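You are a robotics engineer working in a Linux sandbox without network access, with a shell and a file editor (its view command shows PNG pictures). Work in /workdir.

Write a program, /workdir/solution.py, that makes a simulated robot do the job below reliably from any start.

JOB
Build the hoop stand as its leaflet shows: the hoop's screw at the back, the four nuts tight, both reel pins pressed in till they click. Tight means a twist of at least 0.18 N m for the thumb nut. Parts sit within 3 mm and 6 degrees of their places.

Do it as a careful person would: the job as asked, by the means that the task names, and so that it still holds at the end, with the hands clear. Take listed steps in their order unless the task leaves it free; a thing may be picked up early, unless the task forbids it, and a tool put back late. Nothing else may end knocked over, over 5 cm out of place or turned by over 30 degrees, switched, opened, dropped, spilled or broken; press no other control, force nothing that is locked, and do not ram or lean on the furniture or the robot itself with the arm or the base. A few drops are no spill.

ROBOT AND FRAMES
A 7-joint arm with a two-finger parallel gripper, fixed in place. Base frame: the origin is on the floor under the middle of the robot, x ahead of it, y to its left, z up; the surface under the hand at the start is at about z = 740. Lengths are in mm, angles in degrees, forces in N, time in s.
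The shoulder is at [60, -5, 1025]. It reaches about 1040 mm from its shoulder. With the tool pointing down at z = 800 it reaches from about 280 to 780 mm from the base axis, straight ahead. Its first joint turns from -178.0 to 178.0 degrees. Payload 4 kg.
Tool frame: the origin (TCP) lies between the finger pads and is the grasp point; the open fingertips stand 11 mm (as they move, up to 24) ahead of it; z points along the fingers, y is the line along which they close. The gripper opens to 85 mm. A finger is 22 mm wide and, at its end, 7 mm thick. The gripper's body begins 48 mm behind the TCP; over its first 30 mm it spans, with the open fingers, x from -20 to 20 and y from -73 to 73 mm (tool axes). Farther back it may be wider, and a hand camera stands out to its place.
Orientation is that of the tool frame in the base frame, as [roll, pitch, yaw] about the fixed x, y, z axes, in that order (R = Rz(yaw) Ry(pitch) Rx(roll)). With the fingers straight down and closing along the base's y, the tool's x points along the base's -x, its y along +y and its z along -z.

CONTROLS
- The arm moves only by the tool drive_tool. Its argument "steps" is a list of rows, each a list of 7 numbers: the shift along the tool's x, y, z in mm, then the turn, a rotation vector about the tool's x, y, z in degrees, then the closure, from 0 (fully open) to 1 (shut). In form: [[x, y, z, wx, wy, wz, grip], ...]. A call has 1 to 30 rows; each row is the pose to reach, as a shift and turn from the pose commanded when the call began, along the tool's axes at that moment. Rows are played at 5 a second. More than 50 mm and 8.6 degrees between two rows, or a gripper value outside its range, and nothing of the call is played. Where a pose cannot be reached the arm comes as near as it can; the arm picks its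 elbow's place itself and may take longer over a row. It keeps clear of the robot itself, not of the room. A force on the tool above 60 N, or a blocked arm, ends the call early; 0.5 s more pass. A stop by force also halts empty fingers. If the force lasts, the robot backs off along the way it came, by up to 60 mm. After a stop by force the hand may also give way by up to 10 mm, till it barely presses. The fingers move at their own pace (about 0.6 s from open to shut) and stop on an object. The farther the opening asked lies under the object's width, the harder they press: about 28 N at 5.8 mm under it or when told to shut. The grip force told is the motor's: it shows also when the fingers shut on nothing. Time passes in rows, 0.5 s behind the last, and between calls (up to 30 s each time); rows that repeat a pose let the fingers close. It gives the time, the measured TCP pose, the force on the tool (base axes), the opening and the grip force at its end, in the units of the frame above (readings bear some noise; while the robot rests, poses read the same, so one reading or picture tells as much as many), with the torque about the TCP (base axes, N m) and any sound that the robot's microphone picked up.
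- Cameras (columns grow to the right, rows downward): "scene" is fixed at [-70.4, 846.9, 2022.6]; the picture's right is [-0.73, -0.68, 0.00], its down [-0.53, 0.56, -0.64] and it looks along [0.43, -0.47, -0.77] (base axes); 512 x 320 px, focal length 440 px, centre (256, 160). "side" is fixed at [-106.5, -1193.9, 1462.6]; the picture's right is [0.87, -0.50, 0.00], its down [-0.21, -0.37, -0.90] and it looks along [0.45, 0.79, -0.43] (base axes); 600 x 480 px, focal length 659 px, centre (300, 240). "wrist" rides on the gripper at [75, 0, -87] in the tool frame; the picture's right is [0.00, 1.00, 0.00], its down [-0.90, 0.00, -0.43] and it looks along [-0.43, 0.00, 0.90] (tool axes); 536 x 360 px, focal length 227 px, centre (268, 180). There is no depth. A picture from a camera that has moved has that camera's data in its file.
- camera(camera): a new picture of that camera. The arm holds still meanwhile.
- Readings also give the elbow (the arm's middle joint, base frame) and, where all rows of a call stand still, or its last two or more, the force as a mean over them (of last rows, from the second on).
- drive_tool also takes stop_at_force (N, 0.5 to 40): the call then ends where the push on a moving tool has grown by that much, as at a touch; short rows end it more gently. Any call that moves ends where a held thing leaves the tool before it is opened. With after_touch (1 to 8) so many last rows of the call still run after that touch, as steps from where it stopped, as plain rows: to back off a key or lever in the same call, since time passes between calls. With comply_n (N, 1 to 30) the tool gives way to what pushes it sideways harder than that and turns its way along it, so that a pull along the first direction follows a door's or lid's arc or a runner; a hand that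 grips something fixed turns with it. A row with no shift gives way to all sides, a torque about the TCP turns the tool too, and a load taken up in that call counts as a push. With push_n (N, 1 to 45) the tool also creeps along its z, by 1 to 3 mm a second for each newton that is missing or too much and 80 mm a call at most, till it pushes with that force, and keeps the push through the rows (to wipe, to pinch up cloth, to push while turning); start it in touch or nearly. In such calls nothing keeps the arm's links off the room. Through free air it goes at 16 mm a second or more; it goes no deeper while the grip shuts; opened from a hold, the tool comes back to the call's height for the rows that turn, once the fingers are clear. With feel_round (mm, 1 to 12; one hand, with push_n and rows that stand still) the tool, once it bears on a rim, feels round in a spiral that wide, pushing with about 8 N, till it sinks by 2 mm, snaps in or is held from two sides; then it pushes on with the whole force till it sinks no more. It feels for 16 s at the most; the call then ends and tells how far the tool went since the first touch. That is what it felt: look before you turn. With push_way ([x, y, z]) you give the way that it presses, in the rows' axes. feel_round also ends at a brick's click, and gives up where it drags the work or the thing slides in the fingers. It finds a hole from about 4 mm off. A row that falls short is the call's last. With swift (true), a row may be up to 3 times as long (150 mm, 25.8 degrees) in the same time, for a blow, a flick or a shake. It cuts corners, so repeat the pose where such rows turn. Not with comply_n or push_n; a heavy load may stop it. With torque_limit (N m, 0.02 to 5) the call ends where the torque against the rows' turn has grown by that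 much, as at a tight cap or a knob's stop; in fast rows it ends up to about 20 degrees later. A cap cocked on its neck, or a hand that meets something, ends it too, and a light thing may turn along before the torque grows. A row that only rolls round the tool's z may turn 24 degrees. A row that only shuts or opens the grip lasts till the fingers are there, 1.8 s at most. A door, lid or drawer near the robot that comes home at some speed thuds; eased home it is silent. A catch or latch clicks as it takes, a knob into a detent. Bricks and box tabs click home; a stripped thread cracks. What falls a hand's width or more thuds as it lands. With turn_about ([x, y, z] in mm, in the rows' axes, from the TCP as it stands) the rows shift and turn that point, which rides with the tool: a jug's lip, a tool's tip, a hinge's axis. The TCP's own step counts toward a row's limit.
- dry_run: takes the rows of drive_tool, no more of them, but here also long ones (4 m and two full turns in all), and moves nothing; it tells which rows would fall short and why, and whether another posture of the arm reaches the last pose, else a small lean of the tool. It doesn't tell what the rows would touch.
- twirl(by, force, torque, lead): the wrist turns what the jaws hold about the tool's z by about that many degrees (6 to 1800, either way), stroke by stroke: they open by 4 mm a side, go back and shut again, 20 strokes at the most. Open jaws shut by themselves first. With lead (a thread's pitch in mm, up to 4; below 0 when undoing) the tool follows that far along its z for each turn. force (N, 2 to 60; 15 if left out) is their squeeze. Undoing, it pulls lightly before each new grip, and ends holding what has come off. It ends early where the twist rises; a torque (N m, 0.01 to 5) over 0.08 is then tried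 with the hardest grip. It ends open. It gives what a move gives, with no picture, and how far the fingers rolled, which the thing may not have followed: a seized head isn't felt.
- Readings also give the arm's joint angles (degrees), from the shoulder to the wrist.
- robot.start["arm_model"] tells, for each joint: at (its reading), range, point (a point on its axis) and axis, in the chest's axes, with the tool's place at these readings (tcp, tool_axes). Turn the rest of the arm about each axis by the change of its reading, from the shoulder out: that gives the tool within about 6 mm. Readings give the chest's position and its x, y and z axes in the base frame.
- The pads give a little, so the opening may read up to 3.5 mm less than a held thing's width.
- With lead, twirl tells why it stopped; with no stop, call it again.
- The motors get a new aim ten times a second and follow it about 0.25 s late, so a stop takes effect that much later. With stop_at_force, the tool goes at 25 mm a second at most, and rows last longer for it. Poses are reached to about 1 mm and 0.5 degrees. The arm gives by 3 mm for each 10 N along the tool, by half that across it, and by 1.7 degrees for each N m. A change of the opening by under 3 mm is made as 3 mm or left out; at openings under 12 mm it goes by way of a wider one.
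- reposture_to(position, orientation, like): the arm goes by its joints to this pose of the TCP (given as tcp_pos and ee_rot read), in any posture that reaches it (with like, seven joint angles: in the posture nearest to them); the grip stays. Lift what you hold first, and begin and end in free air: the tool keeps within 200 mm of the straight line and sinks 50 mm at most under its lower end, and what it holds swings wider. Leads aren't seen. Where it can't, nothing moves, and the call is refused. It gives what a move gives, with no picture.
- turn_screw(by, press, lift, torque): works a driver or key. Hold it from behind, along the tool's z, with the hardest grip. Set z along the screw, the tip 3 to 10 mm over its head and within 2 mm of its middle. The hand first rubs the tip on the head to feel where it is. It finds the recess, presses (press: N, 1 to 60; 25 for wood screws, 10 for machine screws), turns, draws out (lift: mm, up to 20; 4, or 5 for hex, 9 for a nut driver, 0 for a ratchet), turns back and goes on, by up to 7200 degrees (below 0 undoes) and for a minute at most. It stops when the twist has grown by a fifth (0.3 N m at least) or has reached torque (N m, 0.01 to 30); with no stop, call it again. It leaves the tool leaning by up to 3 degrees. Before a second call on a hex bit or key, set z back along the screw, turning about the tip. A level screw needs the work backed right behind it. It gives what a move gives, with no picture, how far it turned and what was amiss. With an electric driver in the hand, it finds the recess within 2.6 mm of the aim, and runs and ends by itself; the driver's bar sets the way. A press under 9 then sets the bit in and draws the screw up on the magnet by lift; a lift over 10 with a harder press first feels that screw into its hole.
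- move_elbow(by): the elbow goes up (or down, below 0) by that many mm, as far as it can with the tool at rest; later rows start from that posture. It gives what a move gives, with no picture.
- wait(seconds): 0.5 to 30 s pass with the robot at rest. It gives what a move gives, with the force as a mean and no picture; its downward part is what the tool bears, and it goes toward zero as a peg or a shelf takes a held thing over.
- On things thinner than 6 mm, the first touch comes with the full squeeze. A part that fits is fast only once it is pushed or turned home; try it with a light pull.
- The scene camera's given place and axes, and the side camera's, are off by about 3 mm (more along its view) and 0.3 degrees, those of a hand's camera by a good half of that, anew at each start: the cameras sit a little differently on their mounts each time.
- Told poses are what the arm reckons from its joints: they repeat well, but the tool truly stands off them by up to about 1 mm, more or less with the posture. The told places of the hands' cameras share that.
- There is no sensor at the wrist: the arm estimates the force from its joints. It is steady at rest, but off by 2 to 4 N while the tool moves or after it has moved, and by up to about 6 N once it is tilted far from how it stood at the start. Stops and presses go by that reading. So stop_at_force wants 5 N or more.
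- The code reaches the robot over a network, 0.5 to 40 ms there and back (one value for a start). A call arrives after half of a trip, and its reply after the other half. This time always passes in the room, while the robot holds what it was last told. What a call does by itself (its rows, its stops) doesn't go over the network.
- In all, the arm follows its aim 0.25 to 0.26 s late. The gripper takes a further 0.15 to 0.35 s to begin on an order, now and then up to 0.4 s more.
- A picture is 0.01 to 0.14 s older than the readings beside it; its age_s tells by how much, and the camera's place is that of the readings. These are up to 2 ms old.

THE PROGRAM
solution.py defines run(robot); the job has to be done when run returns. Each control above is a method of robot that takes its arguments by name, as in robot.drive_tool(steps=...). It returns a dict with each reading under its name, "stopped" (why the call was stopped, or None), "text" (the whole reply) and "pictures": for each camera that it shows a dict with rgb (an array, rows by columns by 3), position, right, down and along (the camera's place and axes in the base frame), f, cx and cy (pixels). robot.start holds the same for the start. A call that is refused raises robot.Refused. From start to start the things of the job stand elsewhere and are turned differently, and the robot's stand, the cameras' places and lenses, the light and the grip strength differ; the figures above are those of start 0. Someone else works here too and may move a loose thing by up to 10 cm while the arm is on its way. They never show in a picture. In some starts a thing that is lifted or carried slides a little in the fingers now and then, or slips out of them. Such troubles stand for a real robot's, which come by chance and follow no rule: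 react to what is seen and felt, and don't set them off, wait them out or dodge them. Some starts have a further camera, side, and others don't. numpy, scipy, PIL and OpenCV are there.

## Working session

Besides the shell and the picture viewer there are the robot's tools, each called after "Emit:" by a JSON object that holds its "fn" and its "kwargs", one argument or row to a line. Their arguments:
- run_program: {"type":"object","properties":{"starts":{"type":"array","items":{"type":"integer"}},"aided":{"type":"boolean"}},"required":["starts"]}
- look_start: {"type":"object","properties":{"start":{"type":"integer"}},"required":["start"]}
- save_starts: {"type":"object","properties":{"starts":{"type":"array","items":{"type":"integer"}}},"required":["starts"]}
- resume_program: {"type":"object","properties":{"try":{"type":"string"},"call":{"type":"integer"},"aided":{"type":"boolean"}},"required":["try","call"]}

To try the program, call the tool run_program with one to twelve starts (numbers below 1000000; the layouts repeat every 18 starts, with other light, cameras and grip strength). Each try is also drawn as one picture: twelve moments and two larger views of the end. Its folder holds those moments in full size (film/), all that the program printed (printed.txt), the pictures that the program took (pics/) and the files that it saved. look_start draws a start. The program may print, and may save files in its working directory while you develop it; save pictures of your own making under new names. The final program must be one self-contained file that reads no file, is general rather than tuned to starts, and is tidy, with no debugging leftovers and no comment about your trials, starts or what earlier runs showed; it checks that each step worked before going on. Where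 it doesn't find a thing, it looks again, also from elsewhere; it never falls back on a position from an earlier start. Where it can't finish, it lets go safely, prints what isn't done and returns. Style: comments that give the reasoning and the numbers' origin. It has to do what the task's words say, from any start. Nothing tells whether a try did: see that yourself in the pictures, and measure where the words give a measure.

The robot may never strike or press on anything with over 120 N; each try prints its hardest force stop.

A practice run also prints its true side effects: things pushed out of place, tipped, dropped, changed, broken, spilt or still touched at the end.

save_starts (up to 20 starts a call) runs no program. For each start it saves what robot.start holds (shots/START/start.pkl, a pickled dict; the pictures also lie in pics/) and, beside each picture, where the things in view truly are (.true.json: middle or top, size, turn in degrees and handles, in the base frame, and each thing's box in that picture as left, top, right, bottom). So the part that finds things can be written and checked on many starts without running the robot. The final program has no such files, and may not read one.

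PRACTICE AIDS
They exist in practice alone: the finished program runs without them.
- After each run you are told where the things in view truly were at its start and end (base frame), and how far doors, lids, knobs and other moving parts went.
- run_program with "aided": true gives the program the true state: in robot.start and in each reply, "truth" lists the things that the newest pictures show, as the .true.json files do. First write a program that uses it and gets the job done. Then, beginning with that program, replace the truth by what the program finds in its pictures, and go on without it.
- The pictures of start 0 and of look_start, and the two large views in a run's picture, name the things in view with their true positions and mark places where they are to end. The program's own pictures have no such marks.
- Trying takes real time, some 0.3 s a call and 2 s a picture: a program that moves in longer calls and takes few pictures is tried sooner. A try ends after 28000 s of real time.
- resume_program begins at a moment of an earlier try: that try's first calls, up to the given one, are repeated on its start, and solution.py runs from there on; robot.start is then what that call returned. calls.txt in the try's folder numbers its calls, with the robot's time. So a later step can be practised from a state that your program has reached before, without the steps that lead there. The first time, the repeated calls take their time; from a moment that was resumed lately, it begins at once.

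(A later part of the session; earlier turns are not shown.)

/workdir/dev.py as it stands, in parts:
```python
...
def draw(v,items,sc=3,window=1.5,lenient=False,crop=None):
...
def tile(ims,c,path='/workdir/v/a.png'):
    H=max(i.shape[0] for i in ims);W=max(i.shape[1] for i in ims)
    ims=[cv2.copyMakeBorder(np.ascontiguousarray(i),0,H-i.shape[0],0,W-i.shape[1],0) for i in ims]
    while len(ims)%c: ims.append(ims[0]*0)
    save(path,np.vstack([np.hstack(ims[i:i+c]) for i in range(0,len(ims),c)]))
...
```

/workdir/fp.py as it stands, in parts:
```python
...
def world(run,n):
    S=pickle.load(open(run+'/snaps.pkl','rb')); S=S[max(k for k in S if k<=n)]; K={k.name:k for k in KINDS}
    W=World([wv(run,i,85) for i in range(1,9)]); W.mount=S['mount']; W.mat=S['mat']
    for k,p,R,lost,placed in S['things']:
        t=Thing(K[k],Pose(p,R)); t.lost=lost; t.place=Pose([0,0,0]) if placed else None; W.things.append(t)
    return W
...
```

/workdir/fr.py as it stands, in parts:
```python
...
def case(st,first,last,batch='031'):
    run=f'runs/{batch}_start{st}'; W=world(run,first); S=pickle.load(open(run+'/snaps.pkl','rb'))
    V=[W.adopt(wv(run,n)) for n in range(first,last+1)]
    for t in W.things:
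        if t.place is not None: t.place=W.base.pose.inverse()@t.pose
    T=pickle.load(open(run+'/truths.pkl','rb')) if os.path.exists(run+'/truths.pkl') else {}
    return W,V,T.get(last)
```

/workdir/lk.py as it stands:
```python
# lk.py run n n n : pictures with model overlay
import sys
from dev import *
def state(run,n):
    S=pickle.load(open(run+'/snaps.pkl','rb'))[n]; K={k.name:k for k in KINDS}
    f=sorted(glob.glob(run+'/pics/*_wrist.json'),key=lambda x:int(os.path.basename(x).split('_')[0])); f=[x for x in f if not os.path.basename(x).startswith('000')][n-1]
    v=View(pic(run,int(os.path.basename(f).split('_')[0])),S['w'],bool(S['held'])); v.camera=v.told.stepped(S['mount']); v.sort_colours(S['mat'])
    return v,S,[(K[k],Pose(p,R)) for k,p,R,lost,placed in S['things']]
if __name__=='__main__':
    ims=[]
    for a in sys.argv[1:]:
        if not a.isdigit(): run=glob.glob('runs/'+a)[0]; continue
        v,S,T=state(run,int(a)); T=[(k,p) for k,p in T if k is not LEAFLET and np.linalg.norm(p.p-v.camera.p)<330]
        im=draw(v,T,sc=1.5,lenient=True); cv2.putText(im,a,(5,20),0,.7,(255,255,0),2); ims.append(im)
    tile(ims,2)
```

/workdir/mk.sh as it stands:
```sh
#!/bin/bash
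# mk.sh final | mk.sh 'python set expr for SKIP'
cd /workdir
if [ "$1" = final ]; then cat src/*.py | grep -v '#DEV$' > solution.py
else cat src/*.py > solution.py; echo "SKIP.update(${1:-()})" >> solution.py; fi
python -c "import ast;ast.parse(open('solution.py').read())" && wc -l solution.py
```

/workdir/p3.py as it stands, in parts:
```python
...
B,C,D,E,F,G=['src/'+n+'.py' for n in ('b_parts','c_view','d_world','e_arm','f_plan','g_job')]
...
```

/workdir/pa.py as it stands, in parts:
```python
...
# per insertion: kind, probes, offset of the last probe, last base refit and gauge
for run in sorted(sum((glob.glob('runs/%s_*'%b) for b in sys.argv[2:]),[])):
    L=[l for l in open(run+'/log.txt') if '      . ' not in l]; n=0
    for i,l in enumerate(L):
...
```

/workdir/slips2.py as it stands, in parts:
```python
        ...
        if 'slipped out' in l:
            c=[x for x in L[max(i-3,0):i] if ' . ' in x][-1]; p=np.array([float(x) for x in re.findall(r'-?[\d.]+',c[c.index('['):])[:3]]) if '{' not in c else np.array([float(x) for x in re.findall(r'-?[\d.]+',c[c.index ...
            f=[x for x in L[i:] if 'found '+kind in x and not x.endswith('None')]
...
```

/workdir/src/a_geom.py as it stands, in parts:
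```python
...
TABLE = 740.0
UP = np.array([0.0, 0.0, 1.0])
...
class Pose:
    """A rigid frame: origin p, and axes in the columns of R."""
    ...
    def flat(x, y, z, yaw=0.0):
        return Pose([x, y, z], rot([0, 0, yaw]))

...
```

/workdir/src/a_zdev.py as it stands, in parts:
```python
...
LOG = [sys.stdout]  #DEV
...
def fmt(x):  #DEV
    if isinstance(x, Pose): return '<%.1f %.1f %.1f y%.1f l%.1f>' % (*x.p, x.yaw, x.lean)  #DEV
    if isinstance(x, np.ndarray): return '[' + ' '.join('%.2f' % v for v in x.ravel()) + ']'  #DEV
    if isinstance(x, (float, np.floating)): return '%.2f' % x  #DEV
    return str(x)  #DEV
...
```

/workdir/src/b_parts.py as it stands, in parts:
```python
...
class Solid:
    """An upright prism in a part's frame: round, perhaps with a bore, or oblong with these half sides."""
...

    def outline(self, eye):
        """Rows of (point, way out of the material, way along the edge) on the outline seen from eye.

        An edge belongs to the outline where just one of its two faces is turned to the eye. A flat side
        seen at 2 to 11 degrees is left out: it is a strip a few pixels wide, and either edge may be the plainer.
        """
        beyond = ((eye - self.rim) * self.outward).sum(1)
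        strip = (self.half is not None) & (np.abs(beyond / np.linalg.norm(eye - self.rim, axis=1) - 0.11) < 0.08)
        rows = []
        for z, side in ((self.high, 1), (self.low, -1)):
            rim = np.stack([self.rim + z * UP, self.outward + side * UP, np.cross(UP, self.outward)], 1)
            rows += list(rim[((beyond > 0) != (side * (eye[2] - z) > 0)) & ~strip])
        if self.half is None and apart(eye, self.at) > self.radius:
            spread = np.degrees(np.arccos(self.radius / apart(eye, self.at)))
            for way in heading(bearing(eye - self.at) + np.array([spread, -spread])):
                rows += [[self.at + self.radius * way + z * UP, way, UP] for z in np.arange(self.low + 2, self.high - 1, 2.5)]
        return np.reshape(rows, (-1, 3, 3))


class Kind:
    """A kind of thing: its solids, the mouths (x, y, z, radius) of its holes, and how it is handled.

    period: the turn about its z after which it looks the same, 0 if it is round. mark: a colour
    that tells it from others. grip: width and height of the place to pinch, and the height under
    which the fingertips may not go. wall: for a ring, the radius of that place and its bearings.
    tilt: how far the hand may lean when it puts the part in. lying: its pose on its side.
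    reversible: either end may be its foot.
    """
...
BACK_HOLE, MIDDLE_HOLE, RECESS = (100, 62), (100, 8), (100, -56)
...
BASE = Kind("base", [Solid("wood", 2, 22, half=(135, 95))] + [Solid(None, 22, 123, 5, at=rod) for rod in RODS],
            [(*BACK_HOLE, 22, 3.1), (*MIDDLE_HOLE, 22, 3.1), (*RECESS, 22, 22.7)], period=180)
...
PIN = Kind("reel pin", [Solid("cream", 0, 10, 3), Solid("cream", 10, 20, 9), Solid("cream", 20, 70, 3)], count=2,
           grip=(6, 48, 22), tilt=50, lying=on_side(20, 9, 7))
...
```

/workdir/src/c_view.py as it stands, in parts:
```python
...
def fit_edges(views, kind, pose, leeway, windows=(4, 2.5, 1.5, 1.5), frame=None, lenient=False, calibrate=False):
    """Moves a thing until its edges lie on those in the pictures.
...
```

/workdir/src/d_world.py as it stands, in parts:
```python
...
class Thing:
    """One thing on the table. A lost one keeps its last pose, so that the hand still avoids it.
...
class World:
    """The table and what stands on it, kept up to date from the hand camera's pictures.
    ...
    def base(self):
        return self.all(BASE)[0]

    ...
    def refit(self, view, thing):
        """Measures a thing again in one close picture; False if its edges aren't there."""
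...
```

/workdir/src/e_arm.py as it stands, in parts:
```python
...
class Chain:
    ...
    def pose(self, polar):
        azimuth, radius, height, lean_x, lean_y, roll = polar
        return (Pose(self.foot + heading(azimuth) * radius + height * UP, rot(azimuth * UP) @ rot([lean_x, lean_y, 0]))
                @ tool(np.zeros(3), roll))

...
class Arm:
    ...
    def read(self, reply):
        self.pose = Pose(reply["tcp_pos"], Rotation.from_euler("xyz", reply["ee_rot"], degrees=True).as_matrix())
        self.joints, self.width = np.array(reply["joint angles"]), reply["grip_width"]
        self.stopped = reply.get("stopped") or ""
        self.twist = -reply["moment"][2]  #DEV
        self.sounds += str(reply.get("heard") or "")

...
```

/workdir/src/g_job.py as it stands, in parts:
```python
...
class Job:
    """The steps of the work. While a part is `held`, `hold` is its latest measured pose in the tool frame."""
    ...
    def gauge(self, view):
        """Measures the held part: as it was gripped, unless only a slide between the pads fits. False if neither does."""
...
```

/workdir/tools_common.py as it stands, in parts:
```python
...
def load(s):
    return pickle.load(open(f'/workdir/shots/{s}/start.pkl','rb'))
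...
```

```bash
cd /workdir; ./mk.sh > /dev/null; cat > ps.py <<'E'
from fp import *
import dev,types,inspect
LOG[0]=None
src=open('old/src_033/b_parts.py').read(); i=src.index('    def outline'); j=src.index('class Kind')
ns=dict(globals()); exec('class O:\n'+src[i:j],ns); OLD=ns['O'].outline; NEW=Solid.outline
ims=[]
for st,n in ((332,117),(333,126),(333,140),(334,91),(335,136),(325,88),(324,102),(330,132)):
    run=f'runs/034_start{st}'; v,S,T=state(run,n); B=[p for k,p in T if k is BASE][0]; tr=pickle.load(open(run+'/truths.pkl','rb'))[n]
    tb=[t for t in tr if 'base' in t['name']]; out=[]
    hole=min(([*h,22] for h in (BACK_HOLE,MIDDLE_HOLE)),key=lambda h:np.linalg.norm(B(h)-(Pose(*S['tcp'])@Pose(*S['hold'])).p))
    for f in (OLD,NEW):
        Solid.outline=f; W=World.__new__(World); W.things=[Thing(BASE,B)]; W.refit(v,W.base); out.append(W.base.pose(hole)[:2])
    c=tb and (tb[0].get('centre') or tb[0].get('middle')); TP=Pose.flat(c[0],c[1],TABLE,tb[0]['yaw']) if tb else None
    print(st,n,'prior',fmt(B(hole)[:2]),'old',fmt(out[0]),'new',fmt(out[1]),'true',TP and fmt(TP(hole)[:2]))
    if len(ims)<4 and n!=140:
        ims.append(draw(v,[(BASE,W.base.pose),(PIN,Pose(*S['tcp'])@Pose(*S['hold']))],sc=1.5,lenient=False))
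tile(ims,2)
E
OMP_NUM_THREADS=1 python ps.py
```

```text
332 117 prior [553.27 39.60] old [553.80 40.77] new [553.80 40.77] true [553.75 39.77]
333 126 prior [617.24 13.32] old [616.47 15.19] new [616.47 15.19] true [617.74 13.10]
333 140 prior [563.74 13.10] old [563.36 13.95] new [563.36 13.95] true [563.74 12.15]
334 91 prior [589.12 -95.45] old [590.25 -93.93] new [590.25 -93.93] true [589.35 -94.81]
335 136 prior [510.90 298.09] old [510.25 298.95] new [510.25 298.95] true [511.37 298.95]
325 88 prior [591.42 -95.44] old [591.40 -94.04] new [591.40 -94.04] true [591.49 -95.66]
324 102 prior [502.30 -99.29] old [502.67 -98.52] new [502.67 -98.52] true [502.51 -98.22]
330 132 prior [573.55 -149.26] old [573.66 -148.80] new [573.66 -148.80] true [573.00 -150.00]
```

View /workdir/v/a.png

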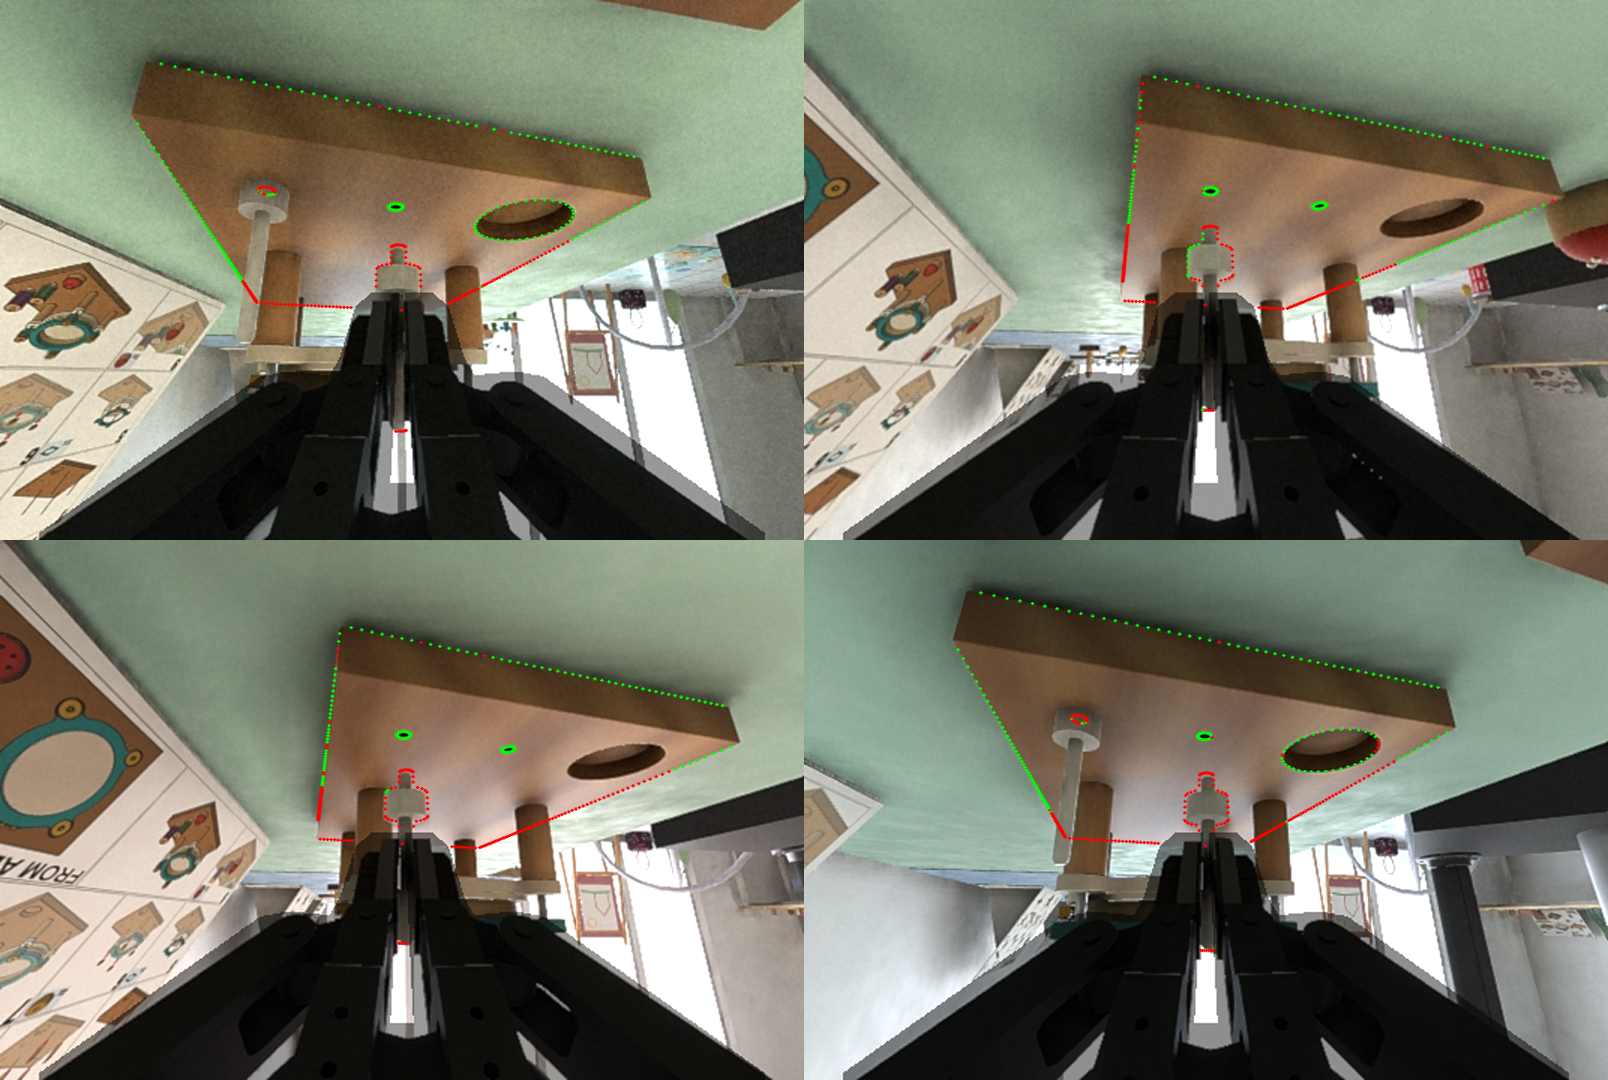

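```bash
cd /workdir; cat > pz.py <<'E'
from fp import *
import re
LOG[0]=None
R=[]
for run in sorted(sum((glob.glob('runs/%s_*'%b) for b in sys.argv[1:]),[])):
    L=open(run+'/log.txt').read().split('\n'); SS=pickle.load(open(run+'/snaps.pkl','rb'))
    for i,l in enumerate(L):
        w=l.split()
        if len(w)<2: continue
        if w[1]=='look': look=int(w[2]); n=0
        if w[1]=='probe': n+=1
        if w[1]=='pressed' and 'snap' in l:
            c=L[i-1]; c=c[c.index('} [')+2:]; x=[float(a) for a in re.findall(r'-?[\d.]+',c)[:9]]
            tcp=Pose(x[:3],Rotation.from_euler('xyz',x[3:6],degrees=True).as_matrix())
            v,S,T=state(run,look); B=[p for k,p in T if k is BASE][0]; at=Pose(*S['tcp'])
            if at.lean>160: continue
            job=Job.__new__(Job); import types
            job.arm=types.SimpleNamespace(pose=at,width=S['w']); job.held=Thing(PIN,None); job.hold=Pose(*S['hold']); job.grip=types.SimpleNamespace(hold=job.hold); job.gauge(v)
            tip=(tcp@job.hold).p; hole=min(([*h,22] for h in (BACK_HOLE,MIDDLE_HOLE)),key=lambda h:np.linalg.norm(B(h)-tip))
            d=at.R[:,2]*[1,1,0]; d/=np.linalg.norm(d); e=np.cross(UP,d); row=[n]
            for lw in (None,0,0.7,2):
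                P=B if lw is None else fit_edges([v],BASE,B,[1.5,1.5,lw,0,0,1.5],(3,2,1.5)).pose
                row+=[(P(hole)-tip)@d,(P(hole)-tip)@e]
            row+=[P.p[2]-TABLE,np.array(x[6:9])@d]; R.append(row)
R=np.array(R); np.set_printoptions(precision=2,suppress=True,linewidth=150)
print(len(R)); print('mean',R.mean(0)); print('std ',R.std(0)); print(R[R[:,0]>2])
E
OMP_NUM_THREADS=1 timeout 550 python pz.py 030 032 034 031
```

```text
71
mean [ 1.55 -0.47  0.62  0.02  0.73 -0.02  0.79 -0.02  0.79  0.04  0.36]
std  [1.26 0.63 0.78 0.53 0.6  0.61 0.61 0.62 0.61 0.32 2.06]
[[ 3.    0.34  1.57  0.74  0.55  0.96  0.45  0.97  0.45 -0.23  2.58]
 [ 3.   -0.55 -0.32 -0.06  0.63  0.34  0.59  0.35  0.59 -0.36  0.37]
 [ 3.    1.04 -0.77  0.97 -0.72  0.72 -0.52  0.72 -0.52  0.25  1.06]
 [ 3.   -1.65  1.77 -0.49  1.17 -0.33  1.28 -0.32  1.28 -0.1   0.84]
 [ 6.    0.97  0.66  1.33  0.76  0.91  1.02  0.9   1.03  0.45  1.3 ]
 [ 3.   -0.36  0.33  0.73  0.83  0.68  0.83  0.68  0.83  0.04  1.  ]
 [ 3.   -0.58  0.79  0.77  0.4   0.43  0.61  0.41  0.62  0.37  0.62]
 [ 8.    1.24 -0.59  1.28 -0.79  1.09 -0.65  1.08 -0.65  0.2  -2.94]
 [ 3.   -0.73  1.26  0.68  1.15  0.43  1.1   0.41  1.1   0.19 -1.45]
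 [ 6.    0.26  0.93  1.18  1.08  0.73  1.36  0.72  1.36  0.43 -0.43]]
```

```bash
cd /workdir; for s in 330 331 333 335; do echo == $s; grep -E 'DROP|TRUE|STEP|find ' runs/034_start$s/log.txt | awk '/STEP 7/{f=1} f' | cut -c1-210 | awk '!s[substr($0,5,90)]++' | grep -vE 'find ' | head -n 22; done
```

```text
== 330
486 STEP 7 thumb nut call 324
502 DROP thumb nut <-1.0 -37.5 154.8 y90.1 l0.1> call 335 True
520 TRUE thumb nut {(433, 25, 747): (0, 13.0), (438, 77, 747): (0, 171.0), (546, -41, 834): (0, -172.0), (376, -120, 747): (0, 44.0)} MINE ['[376.19 -120.39 747.00] l0', '[546.18 -40.71 835.00] l0', '[432.84 25
552 STEP 8 thumb nut call 368
609 STEP 9 thumb nut call 416
645 DROP thumb nut <-100.0 60.0 153.0 y75.0 l0.0> call 444 True
708 TRUE thumb nut {(505, 50, 864): (0, -44.0), (674, 62, 747): (0, 168.0), (546, -41, 834): (0, -172.0), (625, -70, 864): (0, 58.0)} MINE ['[546.39 -40.94 835.00] l0', '[674.63 62.27 747.00] l0']
782 STEP 10 thumb nut call 531
807 TRUE thumb nut {(506, 50, 864): (0, -44.0), (674, 62, 747): (0, 168.0), (626, 50, 864): (0, -47.0), (625, -70, 864): (0, 58.0)} MINE ['[674.36 61.77 747.00] l0']
999 STEP 11 reel pin call 638
1063 STEP 12 reel pin call 678
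1113 DROP reel pin <111.1 8.2 51.7 y17.2 l5.0> call 714 False
1135 TRUE reel pin {(627, -150, 787): (0, -76.0)} MINE ['[504.76 -218.02 747.17] l97']
1194 STEP 13 green reel call 772
1209 DROP green reel <193.9 47.2 104.2 y99.9 l0.1> call 782 True
1228 TRUE green reel {(721, -190, 756): (90, 111.0)} MINE ['[721.82 -188.95 756.00] l90']
1296 STEP 14 purple reel call 838
1320 STEP 15 pincushion call 857
== 331
560 STEP 7 thumb nut call 374
588 STEP 8 thumb nut call 400
602 DROP thumb nut <8.7 -118.6 137.1 y99.8 l0.1> call 412 True
624 TRUE thumb nut {(401, 137, 747): (0, 15.0), (621, 7, 864): (0, -144.0), (423, 12, 747): (0, 29.0), (378, -168, 747): (0, -119.0)} MINE ['[423.70 12.55 747.00] l0', '[400.90 138.04 747.00] l0', '[377.58 -167
653 STEP 9 thumb nut call 446
667 DROP thumb nut <-27.2 -71.0 151.0 y52.2 l0.2> call 457 True
689 TRUE thumb nut {(401, 137, 747): (0, 15.0), (621, 7, 864): (0, -144.0), (424, -9, 747): (180, 169.0), (490, 114, 864): (0, -68.0)} MINE ['[424.46 -8.18 747.00] l0', '[400.90 138.04 747.00] l0']
877 TRUE thumb nut {(401, 137, 747): (0, 15.0), (621, 7, 864): (0, -144.0), (791, 143, 747): (180, -79.0), (490, 114, 864): (0, -68.0)} MINE ['[791.18 143.50 748.52] l178', '[400.89 138.04 747.00] l0']
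919 STEP 10 thumb nut call 639
946 TRUE thumb nut {(609, 126, 864): (0, -24.0), (621, 7, 864): (0, -144.0), (791, 143, 747): (180, -79.0), (490, 114, 864): (0, -68.0)} MINE ['[790.65 142.78 745.84] l9']
1010 TRUE thumb nut {(609, 126, 864): (0, -24.0), (621, 7, 864): (0, -144.0), (791, 143, 747): (180, -79.0), (490, 114, 864): (0, -68.0)} MINE ['[791.25 143.12 748.03] l176']
1142 STEP 11 reel pin call 721
1201 DROP reel pin <136.1 46.4 52.3 y9.9 l17.1> call 756 True
1225 TRUE reel pin {(493, -174, 747): (97, 133.0)} MINE ['[572.32 -148.57 747.17] l97', '[492.84 -173.49 747.17] l97']
1283 STEP 12 reel pin call 813
1334 STEP 13 green reel call 843
1350 DROP green reel <113.8 16.7 110.7 y103.8 l0.0> call 853 True
1370 TRUE green reel {(543, -97, 783): (0, 18.0)} MINE ['[543.34 -96.23 783.00] l0']
== 333
476 STEP 7 thumb nut call 338
498 STEP 8 thumb nut call 357
514 DROP thumb nut <6.1 -113.0 138.8 y108.3 l0.1> call 371 True
569 TRUE thumb nut {(378, 190, 747): (0, -139.0), (364, 240, 747): (0, -61.0), (614, 93, 864): (0, -159.0), (116, 124, 53): (180, -67.0)} MINE ['[378.36 190.55 747.00] l0', '[363.88 240.66 747.00] l0']
595 STEP 9 thumb nut call 432
647 TRUE thumb nut {(492, 211, 864): (0, -167.0), (364, 240, 747): (0, -61.0), (614, 93, 864): (0, -159.0), (116, 124, 53): (180, -67.0)} MINE ['[363.66 240.54 747.00] l0']
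677 STEP 10 thumb nut call 492
866 TRUE thumb nut {(492, 211, 864): (0, -167.0), (612, 213, 864): (0, -90.0), (614, 93, 864): (0, -159.0), (116, 124, 53): (180, -67.0)} MINE []
866 STEP 11 reel pin call 607
942 TRUE reel pin {(536, -210, 747): (97, 14.0)} MINE ['[536.18 -209.64 747.17] l97', '[404.13 -205.05 747.17] l97']
1107 STEP 12 reel pin call 794
1144 DROP reel pin <202.1 62.0 89.2 y7.9 l80.8> call 809 True
1170 TRUE reel pin {(618, 13, 787): (0, 122.0)} MINE ['[542.94 -50.09 747.17] l97']
1269 STEP 13 green reel call 914
1285 DROP green reel <164.8 49.9 103.6 y113.8 l0.1> call 924 True
1305 TRUE green reel {(641, -63, 761): (0, 37.0)} MINE ['[641.03 -63.15 761.00] l0']
1335 STEP 14 purple reel call 958
1368 TRUE purple reel {(435, -434, 761): (0, -117.0)} MINE ['[434.87 -434.04 761.00] l0']
== 335
434 STEP 7 thumb nut call 295
449 DROP thumb nut <-4.7 -124.6 150.5 y55.7 l0.3> call 307 True
504 TRUE thumb nut {(287, 306, 747): (0, -63.0), (371, 219, 747): (0, 152.0), (2263, -4493, 13): (90, 131.0), (430, 127, 747): (0, 12.0), (2199, -4419, 13): (90, 131.0)} MINE ['[370.52 217.80 747.00] l0', '[286
533 STEP 8 thumb nut call 366
586 TRUE thumb nut {(287, 306, 747): (0, -63.0), (492, 392, 864): (0, -179.0), (2199, -4419, 13): (90, 131.0), (430, 127, 747): (0, 12.0)} MINE ['[286.32 306.41 747.00] l0', '[430.08 125.76 747.00] l0']
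618 STEP 9 thumb nut call 431
672 TRUE thumb nut {(322, 393, 864): (0, -123.0), (491, 392, 864): (0, -179.0), (2199, -4419, 13): (90, 131.0), (430, 127, 747): (0, 12.0)} MINE ['[430.08 125.76 747.00] l0']
704 STEP 10 thumb nut call 491
898 STEP 11 reel pin call 602
960 STEP 12 reel pin call 649
1014 DROP reel pin <162.3 41.1 61.8 y15.4 l29.0> call 682 True
1042 TRUE reel pin {(549, 337, 787): (1, -29.0)} MINE ['[530.60 195.43 747.17] l97']
1267 STEP 13 green reel call 892
1291 STEP 14 purple reel call 909
1305 DROP purple reel <117.1 62.8 110.9 y73.5 l0.0> call 919 True
1327 TRUE purple reel {(462, 345, 778): (90, 179.0)} MINE ['[462.21 344.33 778.00] l90']
1508 TRUE purple reel {(462, 345, 778): (90, 179.0)} MINE ['[462.26 344.65 778.00] l90']
1683 TRUE purple reel {(462, 345, 778): (90, 179.0)} MINE ['[462.10 344.63 778.00] l90']
1864 TRUE purple reel {(462, 345, 778): (90, 179.0)} MINE ['[461.93 344.61 778.00] l90']
2045 TRUE purple reel {(462, 345, 778): (90, 179.0)} MINE ['[462.01 344.70 778.00] l90']
2220 TRUE purple reel {(462, 345, 778): (90, 179.0)} MINE ['[462.13 344.69 778.00] l90']
2397 TRUE purple reel {(462, 345, 778): (90, 179.0)} MINE ['[462.02 344.71 778.00] l90']
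```

```bash
cd /workdir; ls; wc -l src/*; cat mk.sh; diff -r src old/src_034 && echo same
```

```text
bl.py
bl2.py
cf.py
dev.py
drop.py
ed.py
elib.py
f258.py
f267.py
fb.py
fg.py
fg2.py
fg3.py
fg4.py
fg5.py
fg6.py
fh.py
fp.py
fr.py
fr1.py
fr2.py
fr3.py
fr4.py
fr5.py
gs.py
gz.py
hl.py
hy.py
hy2.py
hy3.py
hy4.py
hy5.py
j6.py
last.sh
lg.py
lk.py
lk2.py
mk.sh
mock.py
mock2.py
mock3.py
mont.py
nutfit.py
nv.py
nv2.py
nv3.py
old
p1.py
p10.py
p11.py
p12.py
p13.py
p14.py
p15.py
p16.py
p17.py
p18.py
p19.py
p2.py
p20.py
p21.py
p22.py
p23.py
p24.py
p25.py
p26.py
p27.py
p3.py
p4.py
p5.py
p6.py
p7.py
p8.py
p9.py
pa.py
pics
pins.py
pins2.py
pins3.py
pins4.py
pins5.py
ps.py
pz.py
rg.py
runs
shots
sl.py
slips.py
slips2.py
solution.py
src
st.sh
start0
t1.py
t2.py
t3.py
tools_common.py
v
zf.py
  104 src/a_geom.py
   20 src/a_zdev.py
  159 src/b_parts.py
  246 src/c_view.py
  347 src/d_world.py
  179 src/e_arm.py
  287 src/f_plan.py
  523 src/g_job.py
 1865 total
#!/bin/bash
# mk.sh final | mk.sh 'python set expr for SKIP'
cd /workdir
if [ "$1" = final ]; then cat src/*.py | grep -v '#DEV$' > solution.py
else cat src/*.py > solution.py; echo "SKIP.update(${1:-()})" >> solution.py; fi
python -c "import ast;ast.parse(open('solution.py').read())" && wc -l solution.py
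same
```

```bash
cd /workdir; cat src/f_plan.py
```

```text
# ---------------------------------------------------------------- planning

TIGHT_SPOT = 1.5  # the crowding of a hand that has 2.5 mm to spare


def tip_ahead(opening):
    """How far the fingertips stand ahead of the TCP: they swing on 57 mm links, 11 when open, 25 when shut."""
    return np.sqrt(57.15 ** 2 - (opening / 2 - 5) ** 2) - 32.1


def box_points(spacing, *sides):
    axes = [np.linspace(low, high, int(np.ceil((high - low) / spacing)) + 1) for low, high in sides]
    grid = np.stack(np.meshgrid(*axes), -1).reshape(-1, 3)
    return grid[((grid == grid.min(0)) | (grid == grid.max(0))).any(1)]


@functools.lru_cache(None)
def hand_points(opening):
    """Points on the hand in the tool frame: fingertip, finger, knuckle; palm, body and camera (6 mm oversize)."""
    tip, pad = tip_ahead(opening), opening / 2
    finger = np.vstack([box_points(5.5, (-11, 11), (pad, pad + 7), (tip - 8, tip)),
                        box_points(7, (-11, 11), (pad, pad + 14), (tip - 45, tip - 8)),
                        box_points(10, (-20, 20), (max(pad, 10), pad + 32), (-48, tip - 45))])
    return np.vstack([finger, finger * [1, -1, 1],
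                      box_points(10, (-20, 20), (-55, 55), (-78, -48)),
                      box_points(16, (-61, 51), (-51, 51), (-300, -72)),
                      box_points(14, (39, 106), (-51, 51), (-126, -74))])


def crowding(world, pose, opening, skip=None):
    """The cost of bringing the hand straight down to this pose: 0 in free air, infinite if it would touch.

    Heights are known better than places, so what lies just under the fingertips costs little.
    """
    points = pose(hand_points(round(opening)))
    if points[:, 2].min() < TABLE + 1:
        return np.inf
    cost = 0.0
    for distance in world.distances(np.vstack([points + z * UP for z in (0, 5, 35)]), skip):
        if distance.min() < 1.2:
            return np.inf
        cost += 4 * np.exp(-distance[len(points):].min() / 2.5)
    return cost


def cheapest(options, price):
    """The (cost, result) of the best option. Options are (least cost, item); price(item) gives (more cost, result)."""
    best = (np.inf, None)
    for least, item in sorted(options, key=lambda option: option[0]):
        if least > best[0] - 0.3:
            break
        more, result = price(item)
        if least + more < best[0]:
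            best = (least + more, result)
    return best


class Seat:
    """A part's place in the base's frame, `depth` under the height at which it may first touch.

    Within `slack` of its place the part is past every edge on which it could catch.
    """

    def __init__(self, kind, at, z, depth, slack, force=6.0):
        self.kind, self.pose, self.depth, self.slack, self.force = kind, Pose([*at, z]), depth, slack, force
        self.part, self.done, self.turned = None, False, 0.0


class Grip:
    """The pads' middles (10 behind the tips) `aside` of a part's `spot`, with no finger corner under `floor`."""

    def __init__(self, part, spot, yaw, tilt, width, floor, aside):
        point, lean = part(spot) + aside * heading(yaw), np.radians(abs(tilt))
        rise = max(floor - (point[2] - 10 * np.cos(lean) - 11 * np.sin(lean)), 0)
        self.pose = tool(point + rise * UP, yaw, tilt) @ Pose([0, 0, 10 - tip_ahead(width)])
        self.part, self.width, self.tilt, self.opening, self.crowding = part, width, tilt, None, None
        self.hold = self.pose.inverse() @ part
        self.skew = abs(wrap(np.degrees(np.arcsin(self.hold.R[1, 2] * 0.999)), 90))  # between the pads and the part's faces

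    @property
    def slant(self):
        """The tool's lean when the part stands upright."""
        return 180 - self.hold.lean

    @property
    def stage(self):
        """Whether the hand can set the part on its foot (0), only on its side (1), or only on its head (2).

        Over the table it can lean by 55, or by 42 with its camera underneath.
        """
        return int(self.slant > (55 if self.hold.R[0, 2] > 0 else 42)) + int(self.slant > 132)


# Grips on a lying pin as (place along it, width, turn from its foot, tilt). With the fingers leaning
# toward the foot it can go straight into its hole; the others serve to lay it down elsewhere.
PIN_GRIPS = ([(place, 6, 0, tilt) for place in (38, 45) for tilt in (55, 50, 62)]
             + [(place, width, turn, 0) for place, width in ((36, 6), (48, 6), (60, 6), (15, 18), (8, 18))
                for turn in (0, 180)]
             + [(35, 70, turn, 0) for turn in (90, -90)] + [(15, 18, turn, 25) for turn in (0, 180)])
TILTS = (0, 10, -10, 20, -20, 25, 32, 40, 50, 60)


def grips(kind, pose, fine=False):
    """The ways to grip a part that stands or lies like this; if fine, many more, also off the pads' middles."""
    width, height, floor = kind.grip
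    asides = (0, 6, -6) if fine and not kind.wall else (0,)
    if kind.wall or not pose.lying:
        spots = [(0 * UP, yaw) for yaw in range(0, 360, 5 if fine else 15)]
        if kind.wall:
            spots = [(kind.wall[0] * way, bearing(pose.R @ way) + side) for way in heading(kind.wall[1]) for side in (90, -90)]
        if kind is BLOCK:
            spots = [(x * heading(0), pose.yaw + side) for x in (0, 18, -18, 34, -34) for side in (0, 180)]
        return [Grip(pose, spot + height * UP, yaw, tilt, width, pose([spot, spot + kind.height * UP])[:, 2].min() + floor, aside)
                for spot, yaw in spots for tilt in TILTS for aside in asides]
    ways = [pose] + [pose @ kind.inverted] * kind.reversible
    choices = PIN_GRIPS if kind is PIN else (
        [(max(height, 15), width, 0, tilt) for tilt in (50, 60)]
        + [(share * kind.height, width, turn, tilt) for share in (0.5, 0.2, 0.8) for turn in (0, 180) for tilt in (0, 20, 35)]
        + [(kind.height / 2, kind.height, turn, tilt) for turn in (90, -90) for tilt in (0, 20, 35)])
    if fine:
        choices = [(*spot, tilt) for spot in sorted({choice[:3] for choice in choices}) for tilt in TILTS + (-32,)]
    # The fingertips go nearly as low as the part does, or as a last resort just past its axis.
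    return [Grip(way, place * UP, bearing(-way.R[:, 2]) + turn, tilt, span, floor, aside)
            for way in ways for place, span, turn, tilt in choices
            for floor, aside in [(kind.ground(pose) + 1.5, aside) for aside in asides] + [(way(place * UP)[2] - 3, 0)] * fine]


class Planner:
    """Chooses grips, turns, resting places and routes that the arm reaches and that leave room round the hand."""

    def __init__(self, arm, world):
        self.arm, self.chain, self.world = arm, arm.chain, world

    def strain(self, pose):
        """A small cost that keeps the last joint near its middle."""
        return 0.003 * abs(self.chain.polar(pose)[5])

    def price(self, pose, opening, rise, skip=None):
        return crowding(self.world, pose, opening, skip) if self.chain.reaches(pose, rise) else np.inf

    def seating(self, thing, grip, seat):
        """Cost and pose, in the base's frame, of the best turn in which to bring the part to its seat."""
        def price(place):
            pose = self.world.base.pose @ place @ grip.hold.inverse()
            return self.price(pose, grip.width + 10, seat.depth + 75, thing), place

        places = [seat.pose @ Pose.flat(0, 0, 0, turn) for turn in range(0, 360, thing.kind.period or 15)]
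        return cheapest([(self.strain(self.world.base.pose @ place @ grip.hold.inverse()), place) for place in places], price)

    def grip(self, thing, seat=None, steady=False):
        """The best grip for bringing a thing to its seat, or without a seat the best upright one; None if there is none.

        A grip costs 2.5 for each further grip that it calls for. With steady, the hand would rather not turn.
        """
        def detour(grip):
            if seat is None or grip.slant <= thing.kind.tilt:
                return 0.0
            return 2.5 if thing.kind is PIN else 2.5 * (1 + grip.stage)

        def least_cost(grip):
            lean = max(abs(grip.tilt), grip.slant if thing.kind.wall else 0)
            cost = 0.012 * lean + 0.15 * max(grip.skew - 8, 0) + self.strain(grip.pose) + detour(grip)
            cost += 1.5 * sum(np.less(grip.pose.gap(failure), (6, 20)).all() for failure in thing.failures)
            return cost + (0.7 if steady and self.arm.pose.gap(grip.pose)[1] > 7 else 0.0)

        def price(grip):
            if crowding(self.world, grip.pose, grip.width + 8) == np.inf or not self.chain.reaches(grip.pose, 120):
                return np.inf, None
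            grip.crowding, grip.opening = min((crowding(self.world, grip.pose, opening), opening)
                                              for opening in (min(grip.width + 20, 85), grip.width + 13, grip.width + 8))
            if grip.crowding < np.inf:  # nor may the jaws catch anything else as they shut
                grip.crowding = max(grip.crowding, crowding(self.world, grip.pose, grip.width, thing))
            if seat and grip.crowding < np.inf and not detour(grip):
                return grip.crowding + min(self.seating(thing, grip, seat)[0], 2.5), grip
            return grip.crowding, grip

        def best(fine):
            choices = [grip for grip in grips(thing.kind, thing.pose, fine)
                       if (seat or grip.tilt == 0) and (thing.kind.lying or grip.stage == 0)]
            return cheapest([(least_cost(grip), grip) for grip in choices], price)[1]

        return best(False) or best(True)

    def hindrance(self, thing, seat):
        """A loose neighbour without which the thing could be gripped with ease, and a grip on that neighbour."""
        world = self.world
        loose = [other for other in world.things if other.kind.grip and other is not thing and other.place is None and not other.lost]
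        for other in sorted(loose, key=lambda other: other.kind.distance(other.pose.inverse()(thing.middle)))[:3]:
            world.things.remove(other)
            grip = self.grip(thing, seat)
            world.things.append(other)
            if grip and grip.crowding < TIGHT_SPOT and self.grip(other):
                return other, self.grip(other)
        return None, None

    def lookout(self, grip):
        """The grip's pose drawn back along the fingers, which brings the part to the picture's middle."""
        poses = [grip.pose @ Pose([0, 0, -back]) for back in (65, 90, 120, 160)]
        return next((pose for pose in poses if self.price(pose, grip.opening, 60) < 0.5), grip.pose.shifted(80 * UP))

    def resting_place(self, thing, grip):
        """A pose on free table for the held part, from which it can be gripped better."""
        world, kind = self.world, thing.kind
        if kind is BLOCK:  # it is no part of the stand, and has to stay within 50 of its place
            poses = [grip.part.shifted(30 * heading(way)) for way in range(0, 360, 20)]
            return max((pose for pose in poses if self.price(pose @ grip.hold.inverse(), grip.width + 12, 60, thing) < 1), default=None,
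                       key=lambda pose: min((near.min() for near in world.distances(pose(kind.solids[0].rim + 5 * UP), thing)), default=99))
        stage = 1 if kind is PIN else grip.stage if kind.lying else 0
        if stage == 1:  # the side on which the hand is comes uppermost
            rest = kind.lying @ Pose.flat(0, 0, 0, -bearing(-grip.hold.R[2]))
        else:
            rest = kind.inverted if stage else Pose(0 * UP)
        # A leaning hand's fingertips may meet the table a few mm before the part does. If they would
        # meet it much sooner, the part is set down leaning as it was gripped, and left to settle.
        release, early = rest, (12 if kind.wall else 5) * UP
        if (rest @ grip.hold.inverse())(hand_points(round(grip.width + 12)))[:, 2].min() + early[2] < 1:
            R = grip.pose.R @ grip.hold.R
            release = Pose.flat(0, 0, 0, -bearing(-R[:, 2])) @ Pose(-R @ kind.middle, R)
            release = release.shifted(-kind.ground(release) * UP)
        rows, columns = np.nonzero(world.inland[::8, ::8] > min(kind.size, 60) + 40)
        spots = np.c_[world.corner + 8 * STEP * np.c_[columns, rows], 0 * rows]
        room = np.min(list(world.distances(spots + (TABLE + 5) * UP, thing)), 0) - kind.size
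        options = []
        for spot, free in zip(spots, room):
            azimuth, radius = bearing(spot - self.chain.foot), apart(spot, self.chain.foot)
            if free > 12 and 330 < radius < 680:
                cost = 2 * np.exp(-free / 20) + apart(spot, thing.pose.p) / 150 + abs(radius - 550) / 200
                options.append((cost, (spot, azimuth)))

        def price(option):
            spot, azimuth = option
            turns = range(-90, 91, 30) if stage == 1 else range(0, 360, 30)
            sites = [Pose.flat(*spot[:2], TABLE, azimuth + turn) for turn in turns]
            return cheapest([(self.strain(site @ release @ grip.hold.inverse()), site) for site in sites], price_site)

        def price_site(site):
            cost = self.price((site @ release @ grip.hold.inverse()).shifted(early), grip.width + 12, 120, thing)
            if stage and cost < np.inf:
                follow = next(way for way in grips(kind, site @ rest) if way.tilt == 50)
                cost += self.price(follow.pose, follow.width + 13, 120, thing)
            return cost, site @ release

        return cheapest(sorted(options, key=lambda option: option[0])[:150], price)[1]

    def way_inland(self, held):
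        """Poses that bring a part just gripped 80 in from the table's edge, low down; none if there is no need or no room."""
        shifts = self.world.corner + STEP * np.argwhere(self.world.inland > 80)[:, ::-1] - held.middle[:2]
        shift = np.r_[shifts[np.linalg.norm(shifts, axis=1).argmin()], 0]
        for height in (22, 45, 70) if np.linalg.norm(shift) > 10 else ():
            poses = [self.arm.pose.shifted(height * UP + share * shift) for share in np.linspace(0, 1, 5)]
            swept = np.vstack([held.pose(held.kind.points) + pose.p - self.arm.pose.p for pose in poses])
            if (all(distance.min() > 6 for distance in self.world.distances(swept, held))
                    and all(self.price(pose, self.arm.width, 60, held) < 0.3 for pose in poses)):
                return [self.arm.pose.shifted(height / 2 * UP), poses[0]] + poses  # a repeated row keeps the corner
        return []

    def route(self, goal, held=None, hold=None):
        """The middle part of the way to the goal: round the arm's foot, as low as leaves 18 mm over everything.

        Where the leaflet is in the way, or the arm can't lift so far out, the hand is drawn in toward the robot.
        """
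        def corners_over(polar, level, limit):
            z = max(polar[2], level)
            return [np.r_[polar[:2], z if polar[1] <= limit else min(z, polar[2] + 60), polar[3:]],
                    np.r_[polar[0], min(polar[1], limit), z, polar[3:]]]

        chain, angles = self.chain, self.chain.solve(goal)
        if angles is None:
            raise Trouble("a pose is out of reach")
        start, end = chain.polar(self.arm.pose, self.arm.joints[6]), chain.polar(goal, angles[6])
        points = hand_points(round(self.arm.width))[::2]
        if held:
            points = np.vstack([points, hold(held.kind.points)])
        ways = sorted(itertools.product(np.arange(min(start[2], end[2]), 1150, 20), (1000, 660, 580, 480, 380)),
                      key=lambda way: way[0] - way[1] / 4)
        for margin, way in itertools.product((18, 6), ways):
            corners = corners_over(start, *way) + corners_over(end, *way)[::-1]
            poses = chain.between(corners)
            swept = np.vstack([pose(points) for pose in poses])
            if (swept[:, 2].min() > TABLE + margin
                    and all(distance.min() > margin for distance in self.world.distances(swept, held))
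                    and all(chain.solve(chain.pose(np.r_[corner[:5], 0])) is not None
                            for corner in corners if not np.array_equal(corner, start))):
                return poses
        raise Trouble("there is no free way to a pose")
```

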